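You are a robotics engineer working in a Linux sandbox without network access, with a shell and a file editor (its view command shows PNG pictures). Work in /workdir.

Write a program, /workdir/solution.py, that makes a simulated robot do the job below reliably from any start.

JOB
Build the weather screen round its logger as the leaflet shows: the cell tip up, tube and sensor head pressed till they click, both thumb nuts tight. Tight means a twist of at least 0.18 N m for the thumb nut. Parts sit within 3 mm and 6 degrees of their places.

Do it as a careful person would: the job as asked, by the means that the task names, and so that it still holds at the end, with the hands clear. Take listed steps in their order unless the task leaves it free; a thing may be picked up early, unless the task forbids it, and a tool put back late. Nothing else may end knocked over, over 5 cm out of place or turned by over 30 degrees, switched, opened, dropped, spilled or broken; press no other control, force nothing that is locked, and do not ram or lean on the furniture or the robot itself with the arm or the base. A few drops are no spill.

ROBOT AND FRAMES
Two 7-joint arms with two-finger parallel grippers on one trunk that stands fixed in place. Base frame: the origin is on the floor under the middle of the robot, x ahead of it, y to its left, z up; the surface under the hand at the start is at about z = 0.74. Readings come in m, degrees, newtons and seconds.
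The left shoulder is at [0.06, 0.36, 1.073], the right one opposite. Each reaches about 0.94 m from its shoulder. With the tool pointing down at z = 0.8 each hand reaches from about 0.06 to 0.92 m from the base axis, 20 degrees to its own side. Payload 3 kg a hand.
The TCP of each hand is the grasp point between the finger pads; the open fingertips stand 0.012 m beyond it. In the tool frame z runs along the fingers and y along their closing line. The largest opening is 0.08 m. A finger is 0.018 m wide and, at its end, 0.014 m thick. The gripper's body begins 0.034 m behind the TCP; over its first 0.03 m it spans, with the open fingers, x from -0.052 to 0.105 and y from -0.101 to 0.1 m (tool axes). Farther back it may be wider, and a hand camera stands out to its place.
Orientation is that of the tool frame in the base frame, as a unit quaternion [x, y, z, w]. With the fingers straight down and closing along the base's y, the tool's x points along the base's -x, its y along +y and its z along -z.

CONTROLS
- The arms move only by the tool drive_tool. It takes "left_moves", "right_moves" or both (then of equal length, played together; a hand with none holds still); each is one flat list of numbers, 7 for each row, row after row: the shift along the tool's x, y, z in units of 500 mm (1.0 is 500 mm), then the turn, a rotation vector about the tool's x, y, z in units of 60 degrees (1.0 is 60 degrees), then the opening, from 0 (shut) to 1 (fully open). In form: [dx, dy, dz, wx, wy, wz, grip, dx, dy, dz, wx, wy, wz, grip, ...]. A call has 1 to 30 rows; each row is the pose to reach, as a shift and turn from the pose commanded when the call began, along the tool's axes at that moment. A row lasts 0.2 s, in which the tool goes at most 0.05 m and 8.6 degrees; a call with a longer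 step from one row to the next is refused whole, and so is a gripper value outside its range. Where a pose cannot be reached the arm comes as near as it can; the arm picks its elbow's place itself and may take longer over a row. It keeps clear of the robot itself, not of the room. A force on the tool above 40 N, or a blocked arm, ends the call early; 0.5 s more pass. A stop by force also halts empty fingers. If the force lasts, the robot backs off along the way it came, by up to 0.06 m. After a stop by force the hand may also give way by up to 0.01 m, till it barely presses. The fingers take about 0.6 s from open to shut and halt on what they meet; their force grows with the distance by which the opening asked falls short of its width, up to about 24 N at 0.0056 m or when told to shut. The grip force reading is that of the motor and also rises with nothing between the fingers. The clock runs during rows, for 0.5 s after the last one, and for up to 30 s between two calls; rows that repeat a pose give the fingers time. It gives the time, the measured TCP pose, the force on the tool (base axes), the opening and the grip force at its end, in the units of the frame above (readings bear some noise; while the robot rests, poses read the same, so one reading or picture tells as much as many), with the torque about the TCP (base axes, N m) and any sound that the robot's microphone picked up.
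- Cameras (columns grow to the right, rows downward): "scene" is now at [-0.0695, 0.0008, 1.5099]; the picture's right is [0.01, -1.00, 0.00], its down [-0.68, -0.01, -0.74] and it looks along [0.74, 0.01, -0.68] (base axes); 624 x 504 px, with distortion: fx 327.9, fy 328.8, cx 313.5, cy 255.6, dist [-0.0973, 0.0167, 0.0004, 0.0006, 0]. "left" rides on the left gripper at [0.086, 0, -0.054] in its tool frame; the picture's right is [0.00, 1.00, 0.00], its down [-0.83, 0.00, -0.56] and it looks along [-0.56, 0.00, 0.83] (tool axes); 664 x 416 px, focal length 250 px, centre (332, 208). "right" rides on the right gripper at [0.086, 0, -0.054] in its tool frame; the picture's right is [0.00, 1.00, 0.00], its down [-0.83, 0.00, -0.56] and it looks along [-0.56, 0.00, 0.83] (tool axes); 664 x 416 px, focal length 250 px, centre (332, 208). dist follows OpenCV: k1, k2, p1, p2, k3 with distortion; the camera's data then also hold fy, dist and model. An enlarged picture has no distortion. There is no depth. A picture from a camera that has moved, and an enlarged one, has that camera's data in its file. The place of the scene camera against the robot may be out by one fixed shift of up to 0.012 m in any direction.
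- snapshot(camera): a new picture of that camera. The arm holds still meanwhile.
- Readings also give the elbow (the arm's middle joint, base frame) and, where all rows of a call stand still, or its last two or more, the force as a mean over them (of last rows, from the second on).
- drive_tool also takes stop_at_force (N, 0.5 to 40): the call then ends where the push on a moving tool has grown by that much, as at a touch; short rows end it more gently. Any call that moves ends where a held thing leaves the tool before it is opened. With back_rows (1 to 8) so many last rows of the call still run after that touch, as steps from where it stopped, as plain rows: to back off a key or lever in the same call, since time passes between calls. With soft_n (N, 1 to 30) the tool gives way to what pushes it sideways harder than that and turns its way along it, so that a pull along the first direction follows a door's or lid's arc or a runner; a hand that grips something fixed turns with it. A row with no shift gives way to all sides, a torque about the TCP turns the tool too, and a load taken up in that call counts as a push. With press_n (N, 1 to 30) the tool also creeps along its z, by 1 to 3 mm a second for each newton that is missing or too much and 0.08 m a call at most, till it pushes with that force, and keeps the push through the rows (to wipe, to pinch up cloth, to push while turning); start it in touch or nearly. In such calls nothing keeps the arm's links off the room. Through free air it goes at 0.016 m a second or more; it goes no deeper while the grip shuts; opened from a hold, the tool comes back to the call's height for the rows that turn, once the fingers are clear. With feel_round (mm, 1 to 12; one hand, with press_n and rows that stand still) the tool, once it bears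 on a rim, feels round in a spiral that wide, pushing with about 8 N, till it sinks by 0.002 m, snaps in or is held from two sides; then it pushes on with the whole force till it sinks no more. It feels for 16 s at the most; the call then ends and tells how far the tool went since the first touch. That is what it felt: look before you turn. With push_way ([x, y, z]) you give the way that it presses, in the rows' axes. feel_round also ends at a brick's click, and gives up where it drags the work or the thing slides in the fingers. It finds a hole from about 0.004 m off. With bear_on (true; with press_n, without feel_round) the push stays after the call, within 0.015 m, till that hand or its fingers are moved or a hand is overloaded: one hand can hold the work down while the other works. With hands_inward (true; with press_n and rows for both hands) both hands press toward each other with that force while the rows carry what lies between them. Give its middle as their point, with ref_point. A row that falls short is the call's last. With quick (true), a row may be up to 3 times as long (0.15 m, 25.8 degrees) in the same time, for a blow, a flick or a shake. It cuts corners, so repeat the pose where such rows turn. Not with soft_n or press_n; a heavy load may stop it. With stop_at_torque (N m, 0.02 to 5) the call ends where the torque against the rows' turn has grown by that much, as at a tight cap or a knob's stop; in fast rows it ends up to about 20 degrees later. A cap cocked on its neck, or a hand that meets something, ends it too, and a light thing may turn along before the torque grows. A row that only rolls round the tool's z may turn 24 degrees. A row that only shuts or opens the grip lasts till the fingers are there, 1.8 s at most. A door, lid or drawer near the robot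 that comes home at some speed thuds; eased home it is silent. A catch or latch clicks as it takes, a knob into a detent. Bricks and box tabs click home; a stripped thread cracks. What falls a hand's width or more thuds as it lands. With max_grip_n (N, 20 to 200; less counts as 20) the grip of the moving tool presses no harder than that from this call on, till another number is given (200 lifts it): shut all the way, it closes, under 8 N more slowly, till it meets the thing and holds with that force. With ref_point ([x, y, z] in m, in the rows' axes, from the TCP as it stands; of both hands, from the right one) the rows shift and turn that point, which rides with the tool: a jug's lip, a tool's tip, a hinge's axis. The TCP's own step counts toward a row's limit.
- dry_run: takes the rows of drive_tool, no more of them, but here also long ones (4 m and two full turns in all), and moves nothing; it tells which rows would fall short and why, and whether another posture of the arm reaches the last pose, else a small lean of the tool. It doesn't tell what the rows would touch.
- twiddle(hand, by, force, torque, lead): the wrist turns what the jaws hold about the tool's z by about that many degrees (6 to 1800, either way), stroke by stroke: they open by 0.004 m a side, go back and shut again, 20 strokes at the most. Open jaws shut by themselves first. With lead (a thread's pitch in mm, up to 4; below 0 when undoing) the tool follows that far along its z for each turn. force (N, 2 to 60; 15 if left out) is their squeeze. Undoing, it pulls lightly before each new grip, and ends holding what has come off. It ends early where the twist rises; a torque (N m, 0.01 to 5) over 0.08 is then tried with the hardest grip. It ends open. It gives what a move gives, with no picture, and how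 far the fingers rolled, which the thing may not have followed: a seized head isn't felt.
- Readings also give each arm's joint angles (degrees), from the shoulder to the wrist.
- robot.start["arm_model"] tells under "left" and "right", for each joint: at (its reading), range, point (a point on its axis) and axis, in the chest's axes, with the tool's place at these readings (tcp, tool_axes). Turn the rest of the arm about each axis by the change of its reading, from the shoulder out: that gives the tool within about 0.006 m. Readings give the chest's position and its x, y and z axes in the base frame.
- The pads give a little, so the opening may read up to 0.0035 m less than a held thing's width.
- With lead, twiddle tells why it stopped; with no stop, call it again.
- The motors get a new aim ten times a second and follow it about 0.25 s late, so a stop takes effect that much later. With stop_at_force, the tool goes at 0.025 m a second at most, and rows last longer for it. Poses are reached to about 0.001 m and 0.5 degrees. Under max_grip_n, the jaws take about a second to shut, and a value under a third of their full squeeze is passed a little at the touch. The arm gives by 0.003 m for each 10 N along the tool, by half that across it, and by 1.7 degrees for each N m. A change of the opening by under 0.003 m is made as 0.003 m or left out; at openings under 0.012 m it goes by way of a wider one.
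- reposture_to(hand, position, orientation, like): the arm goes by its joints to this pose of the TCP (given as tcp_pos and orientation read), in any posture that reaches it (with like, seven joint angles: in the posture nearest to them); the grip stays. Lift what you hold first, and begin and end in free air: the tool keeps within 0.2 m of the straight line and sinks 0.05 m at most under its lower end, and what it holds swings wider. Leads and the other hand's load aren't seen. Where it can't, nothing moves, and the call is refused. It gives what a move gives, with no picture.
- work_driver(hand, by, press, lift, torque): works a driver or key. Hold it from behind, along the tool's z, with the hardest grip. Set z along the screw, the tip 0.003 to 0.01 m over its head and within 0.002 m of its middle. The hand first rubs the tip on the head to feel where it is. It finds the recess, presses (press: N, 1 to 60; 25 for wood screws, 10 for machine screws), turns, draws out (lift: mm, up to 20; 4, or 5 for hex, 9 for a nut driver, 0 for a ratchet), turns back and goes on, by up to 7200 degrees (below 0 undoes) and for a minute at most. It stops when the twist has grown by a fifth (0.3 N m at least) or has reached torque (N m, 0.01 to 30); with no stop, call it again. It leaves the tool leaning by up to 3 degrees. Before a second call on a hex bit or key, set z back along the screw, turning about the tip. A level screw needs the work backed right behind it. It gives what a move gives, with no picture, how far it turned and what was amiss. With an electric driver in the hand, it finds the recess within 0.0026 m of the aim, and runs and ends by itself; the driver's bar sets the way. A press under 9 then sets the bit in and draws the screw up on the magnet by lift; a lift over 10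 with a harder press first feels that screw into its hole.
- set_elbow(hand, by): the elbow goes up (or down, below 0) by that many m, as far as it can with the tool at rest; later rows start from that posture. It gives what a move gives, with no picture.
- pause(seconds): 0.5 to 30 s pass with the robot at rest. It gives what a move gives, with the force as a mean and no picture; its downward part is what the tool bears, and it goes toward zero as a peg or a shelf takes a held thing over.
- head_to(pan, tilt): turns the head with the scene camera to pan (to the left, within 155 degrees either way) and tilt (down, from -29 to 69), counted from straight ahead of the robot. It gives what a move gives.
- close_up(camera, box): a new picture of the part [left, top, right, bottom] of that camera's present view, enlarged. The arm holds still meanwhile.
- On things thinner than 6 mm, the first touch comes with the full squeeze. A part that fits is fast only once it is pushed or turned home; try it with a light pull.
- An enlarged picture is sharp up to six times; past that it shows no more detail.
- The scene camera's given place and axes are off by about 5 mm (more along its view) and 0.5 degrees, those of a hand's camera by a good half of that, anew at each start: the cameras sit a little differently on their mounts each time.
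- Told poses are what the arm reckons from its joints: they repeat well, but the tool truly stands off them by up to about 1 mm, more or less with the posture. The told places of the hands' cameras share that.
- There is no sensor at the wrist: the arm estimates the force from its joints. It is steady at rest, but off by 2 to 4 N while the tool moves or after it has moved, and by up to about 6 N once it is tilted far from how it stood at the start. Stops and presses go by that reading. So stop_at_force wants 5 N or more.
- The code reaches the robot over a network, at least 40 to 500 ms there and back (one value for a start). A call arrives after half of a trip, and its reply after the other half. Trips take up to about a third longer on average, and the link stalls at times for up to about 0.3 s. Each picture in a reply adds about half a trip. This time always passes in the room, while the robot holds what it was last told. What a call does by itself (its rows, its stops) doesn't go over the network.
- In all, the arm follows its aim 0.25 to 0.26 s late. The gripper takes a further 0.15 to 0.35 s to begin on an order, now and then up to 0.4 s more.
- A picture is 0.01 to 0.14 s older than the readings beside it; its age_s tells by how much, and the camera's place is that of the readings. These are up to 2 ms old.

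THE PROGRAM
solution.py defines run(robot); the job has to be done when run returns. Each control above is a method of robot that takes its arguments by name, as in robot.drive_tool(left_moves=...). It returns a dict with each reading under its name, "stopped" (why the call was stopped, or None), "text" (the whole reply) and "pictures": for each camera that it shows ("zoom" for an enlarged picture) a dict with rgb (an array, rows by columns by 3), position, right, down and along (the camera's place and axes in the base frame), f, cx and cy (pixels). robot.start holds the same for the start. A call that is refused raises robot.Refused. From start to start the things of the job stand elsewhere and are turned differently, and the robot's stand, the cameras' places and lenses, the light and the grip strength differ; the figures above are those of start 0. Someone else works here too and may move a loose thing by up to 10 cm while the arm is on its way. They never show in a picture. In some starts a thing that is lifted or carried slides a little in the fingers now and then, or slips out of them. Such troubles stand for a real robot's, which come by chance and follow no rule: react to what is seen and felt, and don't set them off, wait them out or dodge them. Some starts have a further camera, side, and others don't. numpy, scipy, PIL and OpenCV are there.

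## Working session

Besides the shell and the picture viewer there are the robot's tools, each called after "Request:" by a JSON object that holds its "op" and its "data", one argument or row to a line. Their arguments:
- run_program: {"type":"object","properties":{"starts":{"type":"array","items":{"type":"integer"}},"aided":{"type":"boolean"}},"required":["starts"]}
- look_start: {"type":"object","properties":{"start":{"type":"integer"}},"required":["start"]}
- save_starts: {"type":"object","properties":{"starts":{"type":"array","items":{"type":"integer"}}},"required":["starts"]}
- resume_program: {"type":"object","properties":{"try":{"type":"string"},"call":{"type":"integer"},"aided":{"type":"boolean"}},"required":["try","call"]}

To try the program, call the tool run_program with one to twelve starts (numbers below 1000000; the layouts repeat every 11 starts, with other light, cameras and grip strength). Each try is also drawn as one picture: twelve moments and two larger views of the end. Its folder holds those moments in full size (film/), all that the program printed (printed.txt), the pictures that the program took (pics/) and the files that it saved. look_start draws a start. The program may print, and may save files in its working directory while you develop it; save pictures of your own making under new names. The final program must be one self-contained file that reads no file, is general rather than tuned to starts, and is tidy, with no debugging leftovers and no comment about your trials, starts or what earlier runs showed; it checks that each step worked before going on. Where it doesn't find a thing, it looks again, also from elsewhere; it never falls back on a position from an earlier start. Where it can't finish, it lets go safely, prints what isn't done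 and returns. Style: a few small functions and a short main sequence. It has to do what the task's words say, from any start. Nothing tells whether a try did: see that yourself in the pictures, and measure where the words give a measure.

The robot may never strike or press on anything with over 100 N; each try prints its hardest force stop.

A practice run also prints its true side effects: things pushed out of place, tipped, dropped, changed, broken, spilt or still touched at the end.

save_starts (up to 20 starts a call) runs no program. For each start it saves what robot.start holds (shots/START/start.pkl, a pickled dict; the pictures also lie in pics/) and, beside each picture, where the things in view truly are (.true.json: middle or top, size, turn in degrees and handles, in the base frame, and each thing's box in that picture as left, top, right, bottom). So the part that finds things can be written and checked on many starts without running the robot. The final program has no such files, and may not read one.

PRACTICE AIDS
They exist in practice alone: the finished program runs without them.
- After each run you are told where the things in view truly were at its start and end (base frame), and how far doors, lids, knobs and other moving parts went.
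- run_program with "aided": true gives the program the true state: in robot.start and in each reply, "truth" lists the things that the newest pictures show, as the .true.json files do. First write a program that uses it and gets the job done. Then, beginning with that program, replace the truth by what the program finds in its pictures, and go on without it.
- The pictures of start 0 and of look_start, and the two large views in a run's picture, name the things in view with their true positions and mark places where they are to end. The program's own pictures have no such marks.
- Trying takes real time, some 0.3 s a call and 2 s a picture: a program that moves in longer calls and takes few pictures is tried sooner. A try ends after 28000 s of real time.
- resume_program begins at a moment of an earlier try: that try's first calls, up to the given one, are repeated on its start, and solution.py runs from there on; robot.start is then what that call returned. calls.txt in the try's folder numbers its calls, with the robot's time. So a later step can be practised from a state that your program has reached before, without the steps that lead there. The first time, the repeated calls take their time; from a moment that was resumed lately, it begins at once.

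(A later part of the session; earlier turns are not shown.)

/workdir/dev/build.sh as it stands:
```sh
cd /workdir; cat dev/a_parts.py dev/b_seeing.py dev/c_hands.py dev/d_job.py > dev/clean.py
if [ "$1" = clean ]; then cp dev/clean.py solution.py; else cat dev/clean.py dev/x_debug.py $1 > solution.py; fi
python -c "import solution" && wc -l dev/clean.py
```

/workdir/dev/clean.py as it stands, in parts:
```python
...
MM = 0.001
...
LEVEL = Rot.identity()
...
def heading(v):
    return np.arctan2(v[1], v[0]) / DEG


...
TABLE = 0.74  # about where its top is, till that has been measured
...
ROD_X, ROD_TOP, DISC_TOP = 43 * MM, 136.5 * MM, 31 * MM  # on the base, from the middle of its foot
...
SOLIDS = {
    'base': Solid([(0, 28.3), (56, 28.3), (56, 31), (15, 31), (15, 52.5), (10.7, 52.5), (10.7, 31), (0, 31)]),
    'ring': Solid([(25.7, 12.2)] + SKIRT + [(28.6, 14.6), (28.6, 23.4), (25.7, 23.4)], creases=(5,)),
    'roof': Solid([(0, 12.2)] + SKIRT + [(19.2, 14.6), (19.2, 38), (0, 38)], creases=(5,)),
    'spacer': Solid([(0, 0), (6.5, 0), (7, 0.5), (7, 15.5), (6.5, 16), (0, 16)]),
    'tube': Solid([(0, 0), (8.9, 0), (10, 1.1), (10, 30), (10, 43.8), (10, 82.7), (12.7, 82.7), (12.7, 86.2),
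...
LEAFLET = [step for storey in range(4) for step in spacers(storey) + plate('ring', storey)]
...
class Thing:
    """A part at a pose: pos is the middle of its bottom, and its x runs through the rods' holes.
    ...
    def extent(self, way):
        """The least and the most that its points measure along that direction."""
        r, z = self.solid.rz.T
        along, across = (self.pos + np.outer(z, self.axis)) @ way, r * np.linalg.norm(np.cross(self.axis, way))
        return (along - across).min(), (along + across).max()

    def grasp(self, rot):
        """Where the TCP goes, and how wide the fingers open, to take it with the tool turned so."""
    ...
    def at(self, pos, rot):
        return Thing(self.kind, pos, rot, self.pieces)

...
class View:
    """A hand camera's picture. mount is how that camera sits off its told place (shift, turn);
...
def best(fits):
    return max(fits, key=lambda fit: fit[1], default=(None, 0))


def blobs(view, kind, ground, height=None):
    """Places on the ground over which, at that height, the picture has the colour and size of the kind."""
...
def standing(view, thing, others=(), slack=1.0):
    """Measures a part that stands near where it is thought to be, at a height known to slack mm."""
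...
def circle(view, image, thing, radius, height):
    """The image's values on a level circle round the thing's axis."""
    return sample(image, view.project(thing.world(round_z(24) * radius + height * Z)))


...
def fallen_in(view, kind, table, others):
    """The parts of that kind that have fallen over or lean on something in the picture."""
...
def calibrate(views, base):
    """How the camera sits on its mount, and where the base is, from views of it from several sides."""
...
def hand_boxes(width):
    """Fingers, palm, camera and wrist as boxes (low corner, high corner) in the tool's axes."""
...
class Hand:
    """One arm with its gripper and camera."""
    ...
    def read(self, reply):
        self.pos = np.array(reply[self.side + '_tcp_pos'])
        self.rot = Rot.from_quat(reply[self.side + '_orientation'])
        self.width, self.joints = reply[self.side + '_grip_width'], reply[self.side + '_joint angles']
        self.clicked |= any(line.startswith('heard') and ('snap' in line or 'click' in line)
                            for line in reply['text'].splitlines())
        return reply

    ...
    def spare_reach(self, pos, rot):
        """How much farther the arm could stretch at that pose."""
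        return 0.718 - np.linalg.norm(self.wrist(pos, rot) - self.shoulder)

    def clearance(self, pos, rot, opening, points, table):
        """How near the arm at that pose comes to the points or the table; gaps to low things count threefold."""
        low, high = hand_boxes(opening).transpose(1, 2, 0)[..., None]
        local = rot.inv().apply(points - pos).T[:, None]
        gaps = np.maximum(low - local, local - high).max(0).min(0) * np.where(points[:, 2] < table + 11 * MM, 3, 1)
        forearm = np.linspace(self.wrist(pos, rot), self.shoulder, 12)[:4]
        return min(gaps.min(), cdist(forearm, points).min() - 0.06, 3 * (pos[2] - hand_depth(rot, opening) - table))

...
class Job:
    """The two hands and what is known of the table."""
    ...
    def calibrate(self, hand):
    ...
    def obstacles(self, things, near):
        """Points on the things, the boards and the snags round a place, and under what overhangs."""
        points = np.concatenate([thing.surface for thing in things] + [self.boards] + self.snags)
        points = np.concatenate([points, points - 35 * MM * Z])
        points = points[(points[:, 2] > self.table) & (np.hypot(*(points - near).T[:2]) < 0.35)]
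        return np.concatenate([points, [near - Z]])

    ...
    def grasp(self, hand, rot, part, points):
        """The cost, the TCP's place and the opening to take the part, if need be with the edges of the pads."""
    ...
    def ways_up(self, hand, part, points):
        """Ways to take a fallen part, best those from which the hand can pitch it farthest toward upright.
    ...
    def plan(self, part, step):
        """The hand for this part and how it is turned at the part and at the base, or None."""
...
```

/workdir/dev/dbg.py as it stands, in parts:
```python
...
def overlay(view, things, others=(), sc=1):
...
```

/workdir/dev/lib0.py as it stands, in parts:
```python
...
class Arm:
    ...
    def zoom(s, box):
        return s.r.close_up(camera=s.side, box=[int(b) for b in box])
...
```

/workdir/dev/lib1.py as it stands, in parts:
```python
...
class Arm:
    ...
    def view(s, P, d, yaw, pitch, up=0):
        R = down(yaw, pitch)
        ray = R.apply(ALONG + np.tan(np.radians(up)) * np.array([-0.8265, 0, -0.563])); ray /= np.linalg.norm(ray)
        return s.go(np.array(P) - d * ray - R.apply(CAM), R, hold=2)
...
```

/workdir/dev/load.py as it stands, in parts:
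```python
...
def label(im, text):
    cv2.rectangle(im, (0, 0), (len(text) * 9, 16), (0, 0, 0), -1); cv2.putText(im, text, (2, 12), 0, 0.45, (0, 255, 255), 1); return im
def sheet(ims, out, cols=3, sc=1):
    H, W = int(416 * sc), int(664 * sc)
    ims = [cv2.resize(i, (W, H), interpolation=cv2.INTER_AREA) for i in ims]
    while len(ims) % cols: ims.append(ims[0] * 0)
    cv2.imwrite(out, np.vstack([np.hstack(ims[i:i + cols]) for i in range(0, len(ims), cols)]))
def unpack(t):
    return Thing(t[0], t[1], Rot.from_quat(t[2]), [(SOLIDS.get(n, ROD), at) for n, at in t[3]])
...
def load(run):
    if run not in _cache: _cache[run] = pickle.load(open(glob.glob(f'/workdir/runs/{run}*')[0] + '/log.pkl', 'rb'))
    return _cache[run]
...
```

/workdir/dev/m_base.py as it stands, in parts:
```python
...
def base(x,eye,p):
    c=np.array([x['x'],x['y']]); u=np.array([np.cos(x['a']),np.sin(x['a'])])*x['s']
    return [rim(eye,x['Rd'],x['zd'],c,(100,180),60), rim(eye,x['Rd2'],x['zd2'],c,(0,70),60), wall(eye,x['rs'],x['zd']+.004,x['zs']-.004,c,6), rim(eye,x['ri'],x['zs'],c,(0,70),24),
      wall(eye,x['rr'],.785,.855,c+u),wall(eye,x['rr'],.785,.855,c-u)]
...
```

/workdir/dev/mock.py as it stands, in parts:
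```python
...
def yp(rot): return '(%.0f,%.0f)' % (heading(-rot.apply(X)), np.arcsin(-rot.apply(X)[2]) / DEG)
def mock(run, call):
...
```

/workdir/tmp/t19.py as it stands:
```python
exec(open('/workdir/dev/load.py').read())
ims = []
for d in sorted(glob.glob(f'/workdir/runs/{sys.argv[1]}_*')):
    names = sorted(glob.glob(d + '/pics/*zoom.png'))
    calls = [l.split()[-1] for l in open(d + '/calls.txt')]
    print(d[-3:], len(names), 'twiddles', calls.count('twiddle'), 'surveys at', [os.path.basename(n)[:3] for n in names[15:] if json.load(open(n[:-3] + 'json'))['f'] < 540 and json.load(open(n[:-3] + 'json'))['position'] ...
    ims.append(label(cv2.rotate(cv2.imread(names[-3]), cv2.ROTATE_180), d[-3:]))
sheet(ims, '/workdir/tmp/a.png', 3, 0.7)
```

View /workdir/runs/053_start147/film.png

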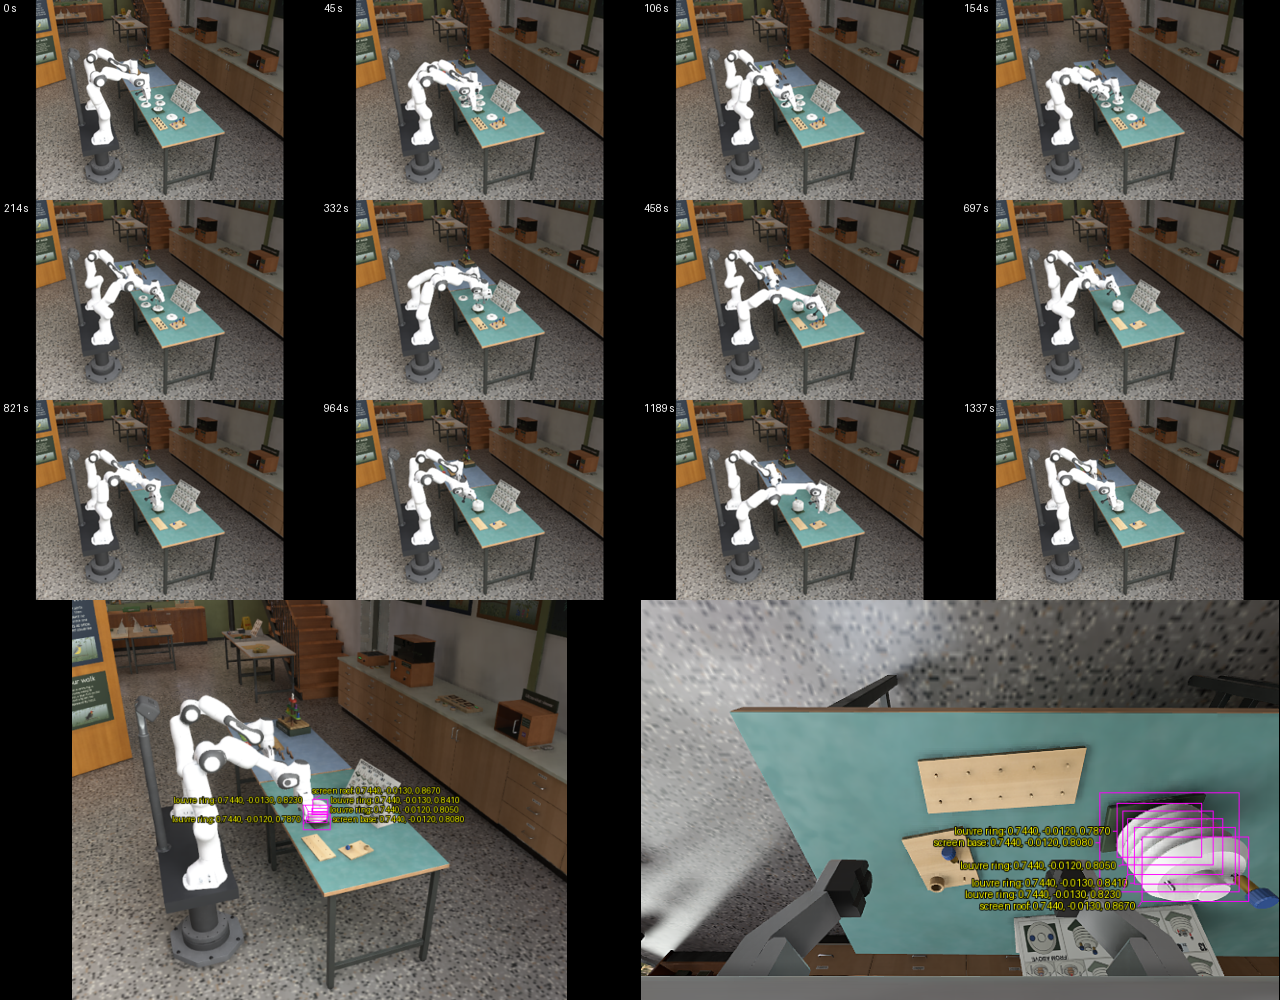

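```bash
cd /workdir; ls runs/053_start147/pics | grep png | tr '\n' ' ' | cut -c1-3000; cat tmp/t20.py; cat dev/load.py
```

```text
000_left.png 000_right.png 000_scene.png 000_side.png 003_zoom.png 007_zoom.png 009_zoom.png 013_zoom.png 018_zoom.png 021_zoom.png 024_zoom.png 026_zoom.png 031_zoom.png 034_zoom.png 037_zoom.png 042_zoom.png 045_zoom.png 048_zoom.png 050_zoom.png 057_zoom.png 067_zoom.png 068_zoom.png 075_zoom.png 080_zoom.png 090_zoom.png 091_zoom.png 098_zoom.png 104_zoom.png 113_zoom.png 114_zoom.png 121_zoom.png 127_zoom.png 137_zoom.png 138_zoom.png 145_zoom.png 149_zoom.png 158_zoom.png 159_zoom.png 161_zoom.png 162_zoom.png 169_zoom.png 175_zoom.png 184_zoom.png 185_zoom.png 192_zoom.png 197_zoom.png 206_zoom.png 207_zoom.png 214_zoom.png 218_zoom.png 227_zoom.png 228_zoom.png 234_zoom.png 240_zoom.png 249_zoom.png 250_zoom.png 256_zoom.png 263_zoom.png 272_zoom.png 273_zoom.png 279_zoom.png 283_zoom.png 292_zoom.png 293_zoom.png 299_zoom.png 305_zoom.png 313_zoom.png 314_zoom.png 321_zoom.png 326_zoom.png 335_zoom.png 336_zoom.png 344_zoom.png 348_zoom.png 356_zoom.png 357_zoom.png 363_zoom.png 367_zoom.png 375_zoom.png 376_zoom.png 385_zoom.png 389_zoom.png 397_zoom.png 398_zoom.png 405_zoom.png 408_zoom.png 416_zoom.png 417_zoom.png 424_zoom.png 430_zoom.png 438_zoom.png 439_zoom.png 446_zoom.png 450_zoom.png 460_zoom.png 461_zoom.png 463_zoom.png 466_zoom.png 469_zoom.png 471_zoom.png 473_zoom.png 474_zoom.png 478_zoom.png 487_zoom.png 488_zoom.png 490_zoom.png 491_zoom.png 497_zoom.png 500_zoom.png 503_zoom.png 506_zoom.png 510_zoom.png 513_zoom.png 516_zoom.png 519_zoom.png 522_zoom.png 525_zoom.png 528_zoom.png 532_zoom.png 535_zoom.png 538_zoom.png 541_zoom.png 546_zoom.png 547_zoom.png 550_zoom.png 552_zoom.png 555_zoom.png 557_zoom.png 559_zoom.png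 560_zoom.png 562_zoom.png 565_zoom.png 568_zoom.png 572_zoom.png 575_zoom.png 578_zoom.png 581_zoom.png 584_zoom.png 587_zoom.png 590_zoom.png 593_zoom.png 597_zoom.png 600_zoom.png 603_zoom.png 608_zoom.png 609_zoom.png 611_zoom.png 613_zoom.png 618_zoom.png 620_zoom.png 622_zoom.png 623_zoom.png 625_zoom.png 628_zoom.png 631_zoom.png 634_zoom.png 637_zoom.png 640_zoom.png 644_zoom.png 647_zoom.png 650_zoom.png 653_zoom.png 656_zoom.png 659_zoom.png 662_zoom.png 665_zoom.png 671_zoom.png 672_zoom.png 674_zoom.png 676_zoom.png 679_zoom.png 681_zoom.png 683_zoom.png 684_zoom.png 686_zoom.png 689_zoom.png 692_zoom.png 696_zoom.png 699_zoom.png 703_zoom.png 706_zoom.png 709_zoom.png 712_zoom.png 715_zoom.png 718_zoom.png 721_zoom.png 725_zoom.png 728_zoom.png 733_zoom.png 734_zoom.png 736_zoom.png 738_zoom.png 742_zoom.png 744_zoom.png 746_zoom.png 747_zoom.png 749_zoom.png 752_zoom.png 756_zoom.png 759_zoom.png 762_zoom.png 765_zoom.png 768_zoom.png 771_zoom.png 774_zoom.png 777_zoom.png 780_zoom.png 783_zoom.png 787_zoom.png 790_zoom.png 
exec(open('/workdir/dev/load.py').read())
ims = []
for s, first in (117, '256'), (121, '276'), (123, '124'), (127, '265'):
    names = sorted(glob.glob(f'/workdir/runs/051_start{s}/pics/*zoom.png')); i = [os.path.basename(n)[:3] for n in names].index(first)
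    for k in -4, -3, -1, 2, 3:
        ims.append(label(cv2.rotate(cv2.imread(names[i + k]), cv2.ROTATE_180), f'{s} {os.path.basename(names[i + k])[:3]}'))
sheet(ims, '/workdir/tmp/a.png', 5, 0.48)
for f in ('a_parts', 'b_seeing', 'c_hands', 'd_job'): exec(compile(open(f'/workdir/dev/{f}.py').read(), f, 'exec'))
import pickle, json, glob, time, sys, os
np.set_printoptions(precision=1, suppress=True, linewidth=200)
def overlay(view, things, others=(), sc=1, boxes=False):
    im = cv2.resize(view.picture['rgb'][..., ::-1], None, fx=sc, fy=sc, interpolation=cv2.INTER_CUBIC).copy()
    if boxes:
        for pos, rot, bs in view.hands:
            for b in bs:
                c = pos + rot.apply(np.array(list(itertools.product(*b.T))))
                if ((c - view.eye) @ view.axes[:, 2]).min() > 0.01:
                    cv2.polylines(im, [cv2.convexHull((view.project(c) * sc).astype(np.int32))], True, (255, 128, 0), 1)
    for k, t in enumerate(things):
        local, n = outline(view, t, list(others) + [o for o in things if o is not t])
        for u, v in view.project(t.world(local)):
            cv2.circle(im, (int(((u + .5) * sc - .5) * 16), int(((v + .5) * sc - .5) * 16)), 14, (0, 160, 0) if t.kind == 'base' else (0, 0, 255), -1, cv2.LINE_AA, 4)
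    return cv2.rotate(im, cv2.ROTATE_180)
def label(im, text):
    cv2.rectangle(im, (0, 0), (len(text) * 9, 16), (0, 0, 0), -1); cv2.putText(im, text, (2, 12), 0, 0.45, (0, 255, 255), 1); return im
def sheet(ims, out, cols=3, sc=1):
    H, W = int(416 * sc), int(664 * sc)
    ims = [cv2.resize(i, (W, H), interpolation=cv2.INTER_AREA) for i in ims]
    while len(ims) % cols: ims.append(ims[0] * 0)
    cv2.imwrite(out, np.vstack([np.hstack(ims[i:i + cols]) for i in range(0, len(ims), cols)]))
def unpack(t):
    return Thing(t[0], t[1], Rot.from_quat(t[2]), [(SOLIDS.get(n, ROD), at) for n, at in t[3]])
_cache = {}
def load(run):
    if run not in _cache: _cache[run] = pickle.load(open(glob.glob(f'/workdir/runs/{run}*')[0] + '/log.pkl', 'rb'))
    return _cache[run]
def view_no(run, no, eye=None, axes=None):
    e = load(run)['views'][no]; pic = dict(e['picture']); pic['rgb'] = cv2.imdecode(pic['rgb'], 1)
    v = View(pic, e['mount'], e['hands'], e['white']); v.no = no
    if eye is not None: v.eye, v.axes = eye, axes
    return v
def fit_no(run, k):
    f = load(run)['fits'][k]
    return [view_no(run, *v) for v in f['views']], unpack(f['thing']), [unpack(o) for o in f['others']], f
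```

```bash
cd /workdir; cat > tmp/t21.py <<'E'
exec(open('/workdir/dev/load.py').read())
run, nos = sys.argv[1], sys.argv[4:]
ims = [label(cv2.rotate(cv2.imread(f'/workdir/runs/{run}/pics/{n}_zoom.png'), cv2.ROTATE_180), n) for n in nos]
sheet(ims, '/workdir/tmp/a.png', int(sys.argv[2]), float(sys.argv[3]))
E
python tmp/t21.py 053_start147 4 0.6 024 026 446 450 460 461 463 466 473 474 478 487 488 497 500 506
```

```text
(no output)
```

View /workdir/tmp/a.png

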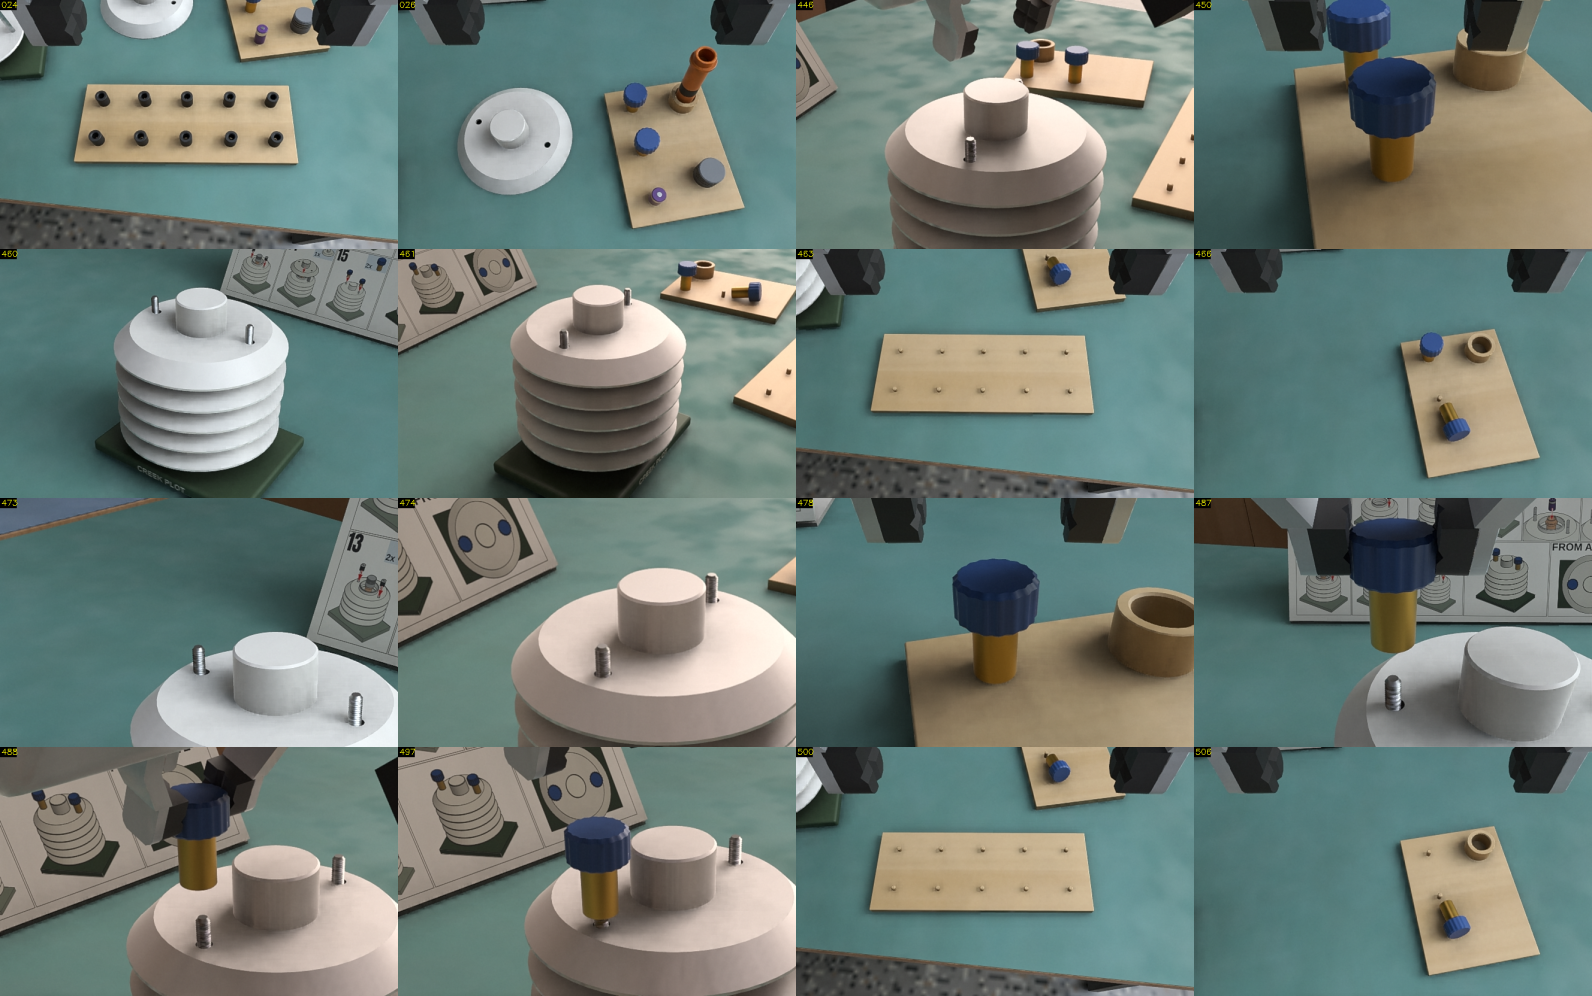

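```bash
cd /workdir; cat runs/053_start147/pics/506_zoom.json; echo; cat runs/053_start147/pics/000_right.json; echo; cat dev/mock.py; cut -c1-200 runs/053_start147/calls.txt | sed -n '405,425p'; head -5 runs/053_start147/calls.txt
```

```text
{"position": [0.7185, -0.3116, 1.0778], "right": [-0.0713, 0.9975, -0.003], "down": [0.9109, 0.0663, 0.4074], "along": [0.4065, 0.0263, -0.9133], "f": 521.8, "cx": 329.9, "cy": 209.0, "age_s": 0.049}
{"position": [0.4233, -0.2919, 1.1425], "right": [0.0006, 1.0, 0.0001], "down": [0.8269, -0.0005, 0.5624], "along": [0.5624, -0.0002, -0.8269], "f": 249.9, "cx": 332.0, "cy": 208.0, "age_s": 0.017}
exec(open('/workdir/dev/load.py').read())
def yp(rot): return '(%.0f,%.0f)' % (heading(-rot.apply(X)), np.arcsin(-rot.apply(X)[2]) / DEG)
def mock(run, call):
    L = load(run); st = L['states'][call]
    job = Job.__new__(Job); job.base = unpack(st['base']); job.loose = [unpack(t) for t in st['loose']]; job.snags = []; job.hands = []; job.missed = set()
    for side in ('right', 'left'):
        h = Hand.__new__(Hand); h.side = side; h.sign = 1 if side == 'left' else -1; h.shoulder = np.array([0.06, 0.36 * h.sign, 1.073]); job.hands.append(h)
    job.boards = np.zeros((0, 3))
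    import re
    for no in re.findall(r'survey v(\d+)', open(glob.glob(f'/workdir/runs/{run}*')[0] + '/log.txt').read())[:4]:
        v = view_no(run, int(no)); job.boards = np.concatenate([job.boards[~v.shows(job.boards)], boards_in(v, job.table)])
    return job, st['step']
405 637.6 s drive_tool
406 639.6 s drive_tool
407 640.8 s drive_tool
408 642.2 s drive_tool
409 643.6 s drive_tool
410 646.0 s drive_tool
411 648.2 s drive_tool
412 650.6 s drive_tool
413 653.0 s drive_tool
414 653.1 s close_up
415 653.3 s close_up
416 657.3 s drive_tool
417 657.4 s close_up
418 662.0 s drive_tool
419 662.1 s close_up
420 667.8 s drive_tool
421 670.2 s drive_tool
422 670.3 s close_up
423 673.8 s drive_tool
424 673.9 s close_up
425 677.9 s drive_tool
1 2.0 s drive_tool
2 4.6 s drive_tool
3 4.7 s close_up
4 6.4 s drive_tool
5 8.5 s drive_tool
```

```bash
cd /workdir; cat > dev/plain.py <<'E'
exec(open('/workdir/dev/mock.py').read())
GAZE = Rot.from_matrix(np.array([[0, 1, 0], [-0.8269, 0, -0.5624], [-0.5624, 0, 0.8269]]).T)
def pic(run, no, mount=np.zeros(6), white=np.zeros(3), width=0.08):
    p = json.load(open(f'/workdir/runs/{run}/pics/{no:03d}_zoom.json')); p = {k: np.array(v) for k, v in p.items()}
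    p['rgb'] = cv2.imread(f'/workdir/runs/{run}/pics/{no:03d}_zoom.png')[..., ::-1].copy()
    rot = View(p).told * GAZE.inv(); pos = p['position'] - rot.apply([0.086, 0, -0.054])
    return View(p, mount, [(pos, rot, hand_boxes(width))], white)
def plain(run):
    nos = sorted(int(os.path.basename(n)[:3]) for n in glob.glob(f'/workdir/runs/{run}/pics/*zoom.png'))
    job = Job.__new__(Job); job.base = Thing('base', TABLE * Z); job.loose = []; job.snags = []; job.hands = []; job.missed = set(); job.boards = np.zeros((0, 3))
    v = pic(run, nos[0]); job.base = best([standing(v, job.base.at(p, LEVEL), slack=5) for p in blobs(v, 'base', job.table)])[0]
    for side, ns in ('right', nos[1:6]), ('left', nos[8:13]):
        h = Hand.__new__(Hand); h.side = side; h.sign = 1 if side == 'left' else -1; h.shoulder = np.array([0.06, 0.36 * h.sign, 1.073]); job.hands.append(h)
        views = [pic(run, n) for n in ns]; h.mount, job.base = calibrate(views, job.base)
        white = np.median([circle(view, view.log, job.base, 30 * MM, DISC_TOP) for view in views], (0, 1)); h.white = white - white[1]
    def survey(hand, no):
        v = pic(run, no, hand.mount, hand.white); job.view_of = lambda *a: v; job.survey(hand, None); return v
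    return job, survey
E
cat > tmp/t22.py <<'E'
exec(open('/workdir/dev/plain.py').read())
job, survey = plain('053_start147')
for step in LEAFLET[:-1]: job.base.pieces.append((SOLIDS[step.kind], np.array([step.x, 0, step.home]) * MM))
job.missed.add('nut'); ims = []
for no in 500, 506:
    v = survey(job.hands[0], no); print(no, [(t.kind, t.middle * 1000, t.axis * 100) for t in job.loose]); ims.append(overlay(v, job.loose))
    print('   fallen', [(t.middle * 1000, t.axis * 100, q) for t, q in fallen_in(v, 'nut', job.table, [job.base])])
sheet(ims, '/workdir/tmp/a.png', 2, 1)
for part in job.loose:
    print(job.plan(part, LEAFLET[-1]))
    hand = job.hands[0]; points = job.obstacles([job.base], part.pos)
    for c, rot, _ in job.ways_up(hand, part, points):
        pos, op = part.grasp(rot)
        if abs(heading(-rot.apply(X))) < 95: print(yp(rot), round(c, 1), 'reach %.0f' % (hand.spare_reach(pos, rot) * 1000), 'room %.1f' % (hand.clearance(pos, rot, op, points, job.table) * 1000), pos * 1000)
pickle.dump((job.base.pos, job.base.rot.as_quat()), open('/workdir/tmp/b147.pkl', 'wb'))
E
python tmp/t22.py 2>&1 | head -60
```

```text
500 [('nut', array([ 817.8, -368.3,  755.4]), array([-90.4, -36.6,  22.1]))]
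   fallen [(array([ 817.8, -368.3,  755.4]), array([-90.4, -36.6,  22.1]), np.float64(0.8939393939393939))]
506 [('nut', array([ 813.1, -367.8,  757.5]), array([-90.8, -36.4,  20.6]))]
   fallen [(array([ 813.1, -367.8,  757.5]), array([-90.8, -36.4,  20.6]), np.float64(0.9859154929577465))]
None
(22,-42) inf reach -95 room -2.0 [ 804.7 -371.2  761.1]
(22,-34) inf reach -66 room -2.7 [ 804.7 -371.2  761.1]
(22,-26) inf reach -36 room -3.0 [ 804.7 -371.2  761.1]
(22,-18) inf reach -8 room -3.4 [ 804.7 -371.2  761.1]
(22,-10) inf reach 20 room -2.7 [ 804.7 -371.2  761.1]
(22,-2) inf reach 47 room -1.3 [ 804.7 -371.2  761.1]
(22,6) inf reach 70 room -2.1 [ 804.7 -371.2  761.1]
(22,14) inf reach 91 room -3.0 [ 804.7 -371.2  761.1]
(22,22) inf reach 108 room -3.5 [ 804.7 -371.2  761.1]
(34,-42) inf reach -80 room -1.9 [ 804.5 -370.8  761.1]
(34,-34) inf reach -54 room -3.2 [ 804.5 -370.8  761.1]
(34,-26) inf reach -27 room -3.3 [ 804.5 -370.8  761.1]
(34,-18) inf reach -1 room -3.3 [ 804.5 -370.8  761.1]
(34,-10) inf reach 24 room -2.6 [ 804.5 -370.8  761.1]
(34,-2) inf reach 48 room -1.3 [ 804.5 -370.8  761.1]
(34,6) inf reach 69 room -2.2 [ 804.5 -370.8  761.1]
(34,14) inf reach 87 room -3.2 [ 804.5 -370.8  761.1]
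(34,22) inf reach 103 room -3.0 [ 804.5 -370.8  761.1]
(10,-42) inf reach -103 room -2.2 [ 804.8 -371.6  761.1]
(10,-34) inf reach -73 room -3.0 [ 804.8 -371.6  761.1]
(10,-26) inf reach -42 room -3.6 [ 804.8 -371.6  761.1]
(10,-18) inf reach -11 room -2.6 [ 804.8 -371.6  761.1]
(10,-10) inf reach 18 room -2.8 [ 804.8 -371.6  761.1]
(10,-2) inf reach 46 room -1.2 [ 804.8 -371.6  761.1]
(10,6) inf reach 72 room -2.1 [ 804.8 -371.6  761.1]
(10,14) inf reach 94 room -2.9 [ 804.8 -371.6  761.1]
(10,22) inf reach 112 room -3.3 [ 804.8 -371.6  761.1]
(46,-42) inf reach -62 room -1.8 [ 805.8 -372.2  761.1]
(46,-34) inf reach -39 room -2.6 [ 805.8 -372.2  761.1]
(46,-26) inf reach -16 room -2.3 [ 805.8 -372.2  761.1]
(46,-18) inf reach 6 room -3.6 [ 805.8 -372.2  761.1]
(46,-10) inf reach 28 room -2.7 [ 805.8 -372.2  761.1]
(46,-2) inf reach 47 room -1.2 [ 805.8 -372.2  761.1]
(46,6) inf reach 65 room -1.7 [ 805.8 -372.2  761.1]
(46,14) inf reach 80 room -3.0 [ 805.8 -372.2  761.1]
(46,22) inf reach 93 room -3.0 [ 805.8 -372.2  761.1]
(-2,-42) inf reach -106 room -2.1 [ 804.8 -369.7  761.1]
(-2,-34) inf reach -75 room -3.3 [ 804.8 -369.7  761.1]
(-2,-26) inf reach -43 room -2.9 [ 804.8 -369.7  761.1]
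(-2,-18) inf reach -12 room -2.6 [ 804.8 -369.7  761.1]
(-2,-10) inf reach 18 room -2.3 [ 804.8 -369.7  761.1]
(-2,-2) inf reach 46 room -1.2 [ 804.8 -369.7  761.1]
(-2,6) inf reach 72 room -2.2 [ 804.8 -369.7  761.1]
(-2,14) inf reach 94 room -3.3 [ 804.8 -369.7  761.1]
(-2,22) inf reach 113 room -3.4 [ 804.8 -369.7  761.1]
(-68,-42) inf reach -27 room -1.9 [ 812.7 -368.   761.1]
(-68,-34) inf reach -11 room -2.7 [ 812.7 -368.   761.1]
(-68,-26) inf reach 4 room -3.2 [ 812.7 -368.   761.1]
(-68,-18) inf reach 18 room -3.6 [ 812.7 -368.   761.1]
(-68,-10) inf reach 31 room -2.7 [ 812.7 -368.   761.1]
(-68,-2) inf reach 42 room -1.3 [ 812.7 -368.   761.1]
(-68,6) inf reach 52 room -2.2 [ 812.7 -368.   761.1]
(-68,14) inf reach 60 room -3.0 [ 812.7 -368.   761.1]
(-68,22) inf reach 66 room -3.6 [ 812.7 -368.   761.1]
(-80,-42) inf reach -0 room -2.0 [ 812.8 -369.7  761.1]
```

```bash
cd /workdir; cat dev/x_debug.py; cat dev/mkresume.py; ls runs | sed 's/_start.*//' | uniq -c | tr '\n' ' '; ls runs | grep -v "^0[0-9][0-9]_start" | head -50
```

```text
# ======== dev-only logging
import pickle as _pk, time as _tm, traceback as _tb, sys as _sys, os as _os
_LOG = []; _VIEWS = []; _FITS = []; _T = [0.0]
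np.set_printoptions(precision=1, suppress=True, linewidth=200)
def _say(*a):
    _LOG.append(f'{_T[0]:6.1f} ' + ' '.join(str(x) for x in a))
def _desc(t):
    return f'{t.kind} {t.pos * 1000} tilt {t.axis[:2] / DEG} yaw {t.yaw:.1f}'
def _wrap(owner, name, after=None, before=None):
    f = owner[name] if isinstance(owner, dict) else getattr(owner, name)
    def g(*a, **k):
        if before: before(*a, **k)
        r = f(*a, **k)
        if after: after(r, *a, **k)
        return r
    g.__name__ = name
    owner.__setitem__(name, g) if isinstance(owner, dict) else setattr(owner, name, g)
_N = [0]
def _read(r, hand, reply):
    _T[0] = reply['t']
    extra = [l[:150] for l in reply['text'].split('\n') if l.startswith(('heard', 'stopped', 'fingers rolled', 'felt'))]
    if reply['stopped'] or extra: _say('   #%d' % _N[0], hand.side, hand.pos * 1000, 'w %.1f' % (hand.width * 1000), 'F', reply[hand.side + '_ft_force'], extra or reply['stopped'][:150])
_wrap(Hand, 'read', _read)
def _look(v, job, hand, point, field):
    v.no = len(_VIEWS); pic = dict(v.picture); pic['rgb'] = cv2.imencode('.jpg', pic['rgb'], [cv2.IMWRITE_JPEG_QUALITY, 96, cv2.IMWRITE_JPEG_SAMPLING_FACTOR, cv2.IMWRITE_JPEG_SAMPLING_FACTOR_444])[1]
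    _VIEWS.append(dict(side=hand.side, picture=pic, mount=hand.mount.copy(), hands=v.hands, white=hand.white, call=_N[0]))
_wrap(Job, 'look', _look)
def _pack(t):
    names = {id(s): n for n, s in SOLIDS.items()}
    return (t.kind, t.pos.copy(), t.rot.as_quat(), [(names.get(id(s), 'rod'), at) for s, at in t.pieces])
def _refine(r, views, thing, slack, others=(), axes=None):
    f = _sys._getframe(2); names = []
    while f: names.append(f.f_code.co_name); f = f.f_back
    if 'parts_in' in names or 'fallen_in' in names or 'toppled' in names or 'calibrate' in names: return
    why = [n for n in names if n not in ('g', 'run', '<listcomp>')][0]
    _FITS.append(dict(why=why, views=[(v.no, v.eye.copy(), v.axes.copy()) for v in views], thing=_pack(r[0]), start=_pack(thing), others=[_pack(o) for o in others], q=r[1]))
    _say(f'  fit{len(_FITS) - 1} v{[v.no for v in views]} {why} q={r[1]:.2f}', _desc(r[0]))
_wrap(globals(), 'refine', _refine)
def _toppled(r, view, thing, others):
    if r[1] < 0.55: return
    _FITS.append(dict(why='toppled', views=[(view.no, view.eye.copy(), view.axes.copy())], thing=_pack(r[0]), start=_pack(thing), others=[_pack(o) for o in others], q=r[1]))
    _say(f'  fit{len(_FITS) - 1} v[{view.no}] lying q={r[1]:.2f}', _desc(r[0]), r[0].axis)
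_wrap(globals(), 'toppled', _toppled)
_wrap(Job, 'set_down', before=lambda job, hand, pos, rot: _say('  set_down', pos * 1000, _yp(rot), 'axis', (rot * hand.held.rot).apply(Z) * 100))
_wrap(Job, 'calibrate', lambda r, job, hand: _say('calibrated', hand.side, hand.mount * 1000, _desc(job.base), hand.white * 100))
_wrap(Job, 'survey', lambda r, job, hand, spot, *a: _say('survey', f'v{len(_VIEWS) - 1}', hand.side, spot, ' '.join(f'{t.kind}{"" if t.upright else "_"}({t.pos[0]*1000:.0f},{t.pos[1]*1000:.0f},{t.pos[2]*1000:.0f})' for t in job.loose)))
def _yp(rot): return '(%.0f,%.0f)' % (heading(-rot.apply(X)), np.arcsin(-rot.apply(X)[2]) / DEG)
_wrap(Job, 'plan', lambda r, job, part, step: _say(' plan', _desc(part), r and (r[0].side, _yp(r[1]), r[2] is not None and _yp(r[2]))) if r or len(_LOG) < 3000 else 0)
def _state(job, step):
    _say('STEP', (LEAFLET + TIGHT_NUTS).index(step), step, 'call', _N[0], 'q3', [round(h.joints[2]) for h in job.hands])
    _STATES[_N[0]] = dict(step=(LEAFLET + TIGHT_NUTS).index(step), base=_pack(job.base), loose=[_pack(t) for t in job.loose], hands=[(h.mount, h.white, h.eye, h.gaze, h.opening) for h in job.hands])
_STATES = {}
_wrap(Job, 'fit', before=_state)
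_wrap(Job, 'tighten', before=_state)
_B = [None]
_wrap(Job, 'sight', lambda r, job, hand, step: _say('  sight: shift', (hand.part.pos - _B[0].pos) * 1000, 'in base', job.base.local(hand.part.pos) * 1000, 'dyaw %.1f' % half_turn(hand.part.yaw - job.base.yaw), 'w %.1f' % (hand.width * 1000)), lambda job, hand, step: _B.__setitem__(0, hand.part))
_wrap(Hand, 'lower', lambda r, hand, by, *a, **k: _say(f'  lower {by * 1000:.1f} -> {r * 1000:.1f}'))
_wrap(Hand, 'press', lambda r, hand, force, **k: _say('  press', force, k, (hand.pos - _B[0]) * 1000), lambda hand, *a, **k: _B.__setitem__(0, hand.pos))
_wrap(Job, 'is_home', lambda r, job, step: _say('  height', round((_FITS[-1]['thing'][1][2] - job.base.seat(step, step.home).pos[2]) * 1000, 1), r))
_wrap(Hand, 'unwind', lambda r, hand: _say('  unwound', hand.side, np.array(hand.joints)), lambda hand: _say('  wound', hand.side, np.array(hand.joints)))
_M = []
def _drive(r, hand, pos=None, rot=None, *a, **k):
    if pos is not None and 'stop_at_force' not in k and 'press_n' not in k:
        _M.append((_N[0], (hand.pos - pos) * 1000, 0 * Z if rot is None else (hand.rot * rot.inv()).as_rotvec() / DEG))
_wrap(Hand, 'drive', _drive)
_wrap(Hand, 'move', lambda r, hand, *a, **k: len(_M) > 2 and _say('  slowmove', hand.side, hand.pos * 1000, [f'#{n} {p} {w}' for n, p, w in _M]), lambda *a, **k: _M.clear())
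Setback.__init__ = lambda self, *a: _say('SETBACK', *a, 'call', _N[0])
class _Counting:
    def __init__(self, robot): self._r = robot
    def __getattr__(self, name):
        f = getattr(self._r, name)
        if name in ('start', 'Refused'): return f
        def g(**k):
            _N[0] += 1
            return f(**k)
        return g
_run = run
def run(robot):
    t0 = _tm.process_time()
    try:
        _run(_Counting(robot))
    except Exception:
        _say(_tb.format_exc()); print(_tb.format_exc()[-500:])
    finally:
        open('log.txt', 'w').write('\n'.join(_LOG))
        _pk.dump(dict(views=_VIEWS, fits=_FITS, states=_STATES), open('log.pkl', 'wb'))
        print('cpu %.0f' % (_tm.process_time() - t0), [l[7:] for l in _LOG if 'SETBACK' in l][:12])
# mkresume.py RUN CALL [extra.py] : builds solution.py that goes on from the STEP that began at that call
import pickle, sys, glob, os, base64
log = pickle.load(open(glob.glob(f'/workdir/runs/{sys.argv[1]}*')[0] + '/log.pkl', 'rb'))
call = int(sys.argv[2]); key = max(k for k in log['states'] if k <= call); st = log['states'][key]
st['hands'] = [(m, w, e, g.as_quat(), o) for m, w, e, g, o in st['hands']]
def plain(x):
    if hasattr(x, 'tolist'): return x.tolist()
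    if isinstance(x, (list, tuple)): return [plain(y) for y in x]
    if isinstance(x, dict): return {k: plain(v) for k, v in x.items()}
    return x
open('/workdir/dev/_resume.py', 'w').write(f'''
_ST = {plain(st)!r}
_N[0] = {call}
def _unpack(t): return Thing(t[0], t[1], Rot.from_quat(t[2]), [(SOLIDS.get(n, ROD), np.array(at)) for n, at in t[3]])
def _job(robot):
    robot.start['pictures'] = {{s: robot.snapshot(camera=s)['pictures'][s] for s in ('left', 'right')}}
    job = Job(robot); job.base = _unpack(_ST['base']); job.loose = [_unpack(t) for t in _ST['loose']]
    for h, (m, w, e, g, o) in zip(job.hands, _ST['hands']):
        h.mount, h.white, h.eye, h.gaze = np.array(m), np.array(w), np.array(e), Rot.from_quat(g)
        h.opening = h.width if robot.start[h.side + '_grasp_force'] < 5 else 0
    return job, _ST['step']
''' + (open(sys.argv[3]).read() if len(sys.argv) > 3 else ''))
os.system('sh /workdir/dev/build.sh dev/_resume.py'); print('state of call', key, 'step', st['step'])
      1 002       1 003       1 004       1 005       1 006       1 007       1 008       1 009       1 010      10 011       5 012       2 013       1 014       3 015       8 016       1 017       1 018       1 019      12 020       1 021       1 022       1 023       4 024       1 025       1 026       1 027       1 028       1 029       1 030       1 031       1 032       1 033      12 034       6 035       6 036       2 037       6 038      11 039       3 040       2 041       2 042       2 043      12 044       4 045      12 046       1 047       2 048       2 049      12 050      12 051      12 052      12 053 
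```

```bash
cd /workdir; cat > tmp/t23.py <<'E'
exec(open('/workdir/dev/load.py').read())
import collections
rows = collections.defaultdict(list)
for d in sorted(glob.glob('/workdir/runs/0[2345]*')):
    if not os.path.exists(d + '/log.pkl') or 'lying' not in open(d + '/log.txt').read(): continue
    L = pickle.load(open(d + '/log.pkl', 'rb'))
    for f in L['fits']:
        if f['why'] == 'toppled' and f['q'] > 0.8:
            t = unpack(f['thing'])
            if not t.upright:
                near = np.linalg.norm(f['views'][0][1] - t.middle) < 0.22
                rows[t.kind, near].append((os.path.basename(d)[:3] + '_' + os.path.basename(d)[9:], round(t.extent(Z)[0] * 1000 - 740, 1)))
for k in sorted(rows):
    by = collections.defaultdict(list)
    for r, z in rows[k]: by[r].append(float(z))
    print(k, dict(by))
E
python tmp/t23.py; ls dev/r?.py; cat dev/r5.py
```

```text
('cell', np.False_) {'034_57': [7.7, 7.7]}
('head', np.False_) {'031_50': [0.6, 0.5, 0.6, -0.3], '032_50': [1.1], '033_50': [1.3, 1.1, 0.8]}
('head', np.True_) {'031_50': [2.3, 2.5], '033_50': [1.7]}
('nut', np.False_) {'037_59': [-2.3, -2.3, -1.7, -1.1, -1.7, -1.7, -0.8, -1.7, -1.8, -1.7, -1.6, -1.7, -1.7, -1.0, -1.7, -1.6], '038_58': [7.8], '038_59': [-0.1, 0.0, -0.6], '038_64': [9.6]}
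('nut', np.True_) {'037_59': [0.2]}
('spacer', np.False_) {'034_57': [-1.0, 1.0, 1.1, 2.2, -0.7, 1.5, 1.3, 0.9, -0.3, 1.0, -0.7, 1.1, 1.5, 1.7, 0.9, -0.3, 0.7, -0.6, 0.9, 1.7, 1.2, -0.2, 0.9, 1.1, -0.8, 0.9, 1.1, 1.2, -0.8, 0.8, 0.8, -0.8, 0.7, 0.9, 1.2, -0.3, 0.8, 9.7, -0.7, 1.4, 1.2, -0.4, -0.8, 0.8, 0.4, 0.9, -0.4, 0.9], '035_56': [0.3, 0.4, -0.0, 0.9, -0.1, 0.4, 0.9, 0.4, 0.5, -0.4, 0.5, 0.1, -1.2, -0.2, -1.1], '035_58': [0.2, 0.5, 0.1, 0.2, 0.6, 0.1, 0.6, -1.3, 0.5, 9.6, 0.1, 0.4, 0.4, 0.4, 0.1, 0.0, 0.3, -0.8, 0.3, 1.3, -0.2, -0.4, 0.3, 0.5, -1.0, 9.2], '035_59': [8.9, 0.9, 0.6], '035_61': [1.5, 0.7, 1.0, 0.5, 1.3, 1.2], '037_58': [-2.6, -2.7, -0.2, -0.3, -2.7, -0.5, 0.2, -2.1, -0.4, 0.2, -2.1, -0.4, 7.2, -0.4, -2.1, 0.2, -0.7, -1.7, 0.1], '037_59': [7.2, -0.7, 0.3], '038_56': [-1.0, 0.7, -1.6, -1.3, 1.3], '038_58': [-1.3, 9.9, 0.8, 0.8], '038_59': [1.3, 1.1, 0.9], '038_61': [-0.7, -0.9, -2.2], '038_64': [8.7]}
('spacer', np.True_) {'035_56': [-0.0, -0.1, -0.4, -0.1, 0.1, 0.1], '035_59': [8.9, 10.4], '035_61': [0.5], '037_58': [2.5, 2.0], '037_59': [10.1], '038_56': [0.9, 0.4, 0.7], '038_61': [0.7], '038_64': [9.4, 9.4]}
('tube', np.False_) {'030_50': [-0.6, -0.6, -0.6]}
dev/r1.py
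dev/r2.py
dev/r3.py
dev/r4.py
dev/r5.py
dev/r6.py
def _run(robot):
    job = Job(robot); job.get_ready(False)
    rng = np.random.default_rng(int(abs(job.base.pos[0]) * 1e3))
    for step in [LEAFLET[2], LEAFLET[2], LEAFLET[2], LEAFLET[17]]:
        try:
            keep = job.loose; mine = [t for t in keep if t.kind == step.kind and t.axis[2] > 0.999]
            one = mine[rng.integers(len(mine))]; home = [t.pos for t in keep if t.kind == step.kind and t is not one]
            plan = type(job).plan
            job.plan = lambda part, step: None if any(span(part.pos, p) < 0.02 for p in home) else plan(job, part, step)
            hand, rot = job.fetch(step); origin = one.at(one.pos, one.rot), hand.rot
            goal = job.base.seat(step, 188).pos; f = rng.uniform(0.1, 0.55)
            pos = hand.pos + (goal - hand.pos) * [f, f, 1]
            hand.move(hand.pos + (pos - hand.pos) * Z); hand.move(pos); hand.grip(0.08); robot.pause(seconds=3)
            _say('DROP', step.kind, hand.pos * 1000)
            job.missed.add(step.kind); job.snags.clear()
            for attempt in range(3):
                try:
                    job.recover(step); hand, rot = job.fetch(step); job.line_up(hand, step, rot)
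                    print('ok', step.kind, attempt, job.sink(hand, step.mouth - 5, 1.5, 1.5, 0))
                    hand.move(hand.pos + 0.03 * Z); job.set_down(hand, *job.holding_at(hand, *origin)); job.recover(step); break
                except Setback as e:
                    if any('within reach' in l for l in _LOG[-2:]): print('lost', step.kind); break
            else: print('failed', step.kind)
        except Setback: print('prep failed')
    job.stand_clear()
```

```bash
cd /workdir; ls runs/053_start146/pics | grep png | tr '\n' ' ' | sed 's/_zoom.png//g' | cut -c200-520; echo; ls runs/053_start143/pics | grep png | tr '\n' ' ' | sed 's/_zoom.png//g' | cut -c1-260; cat dev/r4.py dev/r6.py; python tmp/t19.py 053 >/dev/null; cp tmp/a.png tmp/fin053.png
```

```text
83 184 190 196 205 206 213 217 226 227 233 239 248 249 255 261 269 271 277 281 291 292 298 304 316 317 319 322 325 328 330 331 335 344 345 351 356 365 366 374 379 387 388 395 399 407 408 416 420 428 429 436 441 449 450 456 460 469 470 476 480 488 489 496 499 507 508 514 518 519 523 527 530 534 539 540 541 544 545 549 55

000_left.png 000_right.png 000_scene.png 004 007 010 013 018 022 025 029 034 036 040 045 049 052 054 061 071 072 079 080 088 093 102 103 110 117 120 124 133 134 142 148 157 158 165 170 178 179 186 192 201 202 208 214 223 224 231 235 244 245 251 257 265 266 273
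def _run(robot):
    job = Job(robot); job.get_ready(False)
    rng = np.random.default_rng(int(abs(job.base.pos[0]) * 1e7))
    plan = job.plan; only = [False]
    job.plan = lambda part, step: None if only[0] and part.upright and any(span(part.pos, p) < 0.006 for p in home) else plan(part, step)
    k = 0
    for step in [None, None, LEAFLET[18]]:
        fit = step is None; step = step or LEAFLET[k]
        try:
            only[0] = False
            keep = job.loose; job.loose = [t for t in keep if t.upright]
            hand, rot = job.fetch(step)
            home = [t.pos for t in job.loose if t.upright]
            goal = job.base.seat(step, 166).pos; f = rng.uniform(-0.4, 0.6)
            pos = hand.pos + (goal - hand.pos) * [max(f, 0), max(f, 0), min(1, 1 + 2 * f)]
            hand.move(hand.pos + (pos - hand.pos) * Z); hand.move(pos); hand.grip(0.04); robot.pause(seconds=3)
            _say('DROP', step.kind, hand.pos * 1000); only[0] = True
            job.missed.add(step.kind); job.snags.clear()
            for attempt in range(3):
                try:
                    job.recover(step)
                    if fit: job.fit(step); job.base.pieces.append((SOLIDS[step.kind], np.array([step.x, 0, step.home]) * MM)); k += 1
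                    else: job.fetch(step)
                    print('ok', step.kind, attempt); break
                except Setback as e:
                    if any('within reach' in l for l in _LOG[-2:]): print('lost', step.kind); break
            else: print('failed', step.kind)
        except Setback: print('prep failed')
    job.stand_clear()
def _run(robot):
    job = Job(robot)
    _wrap(Job, 'travel', lambda r, job, hand, *a: _say('  q', hand.side, np.array(hand.joints)))
    job.get_ready(False)
```

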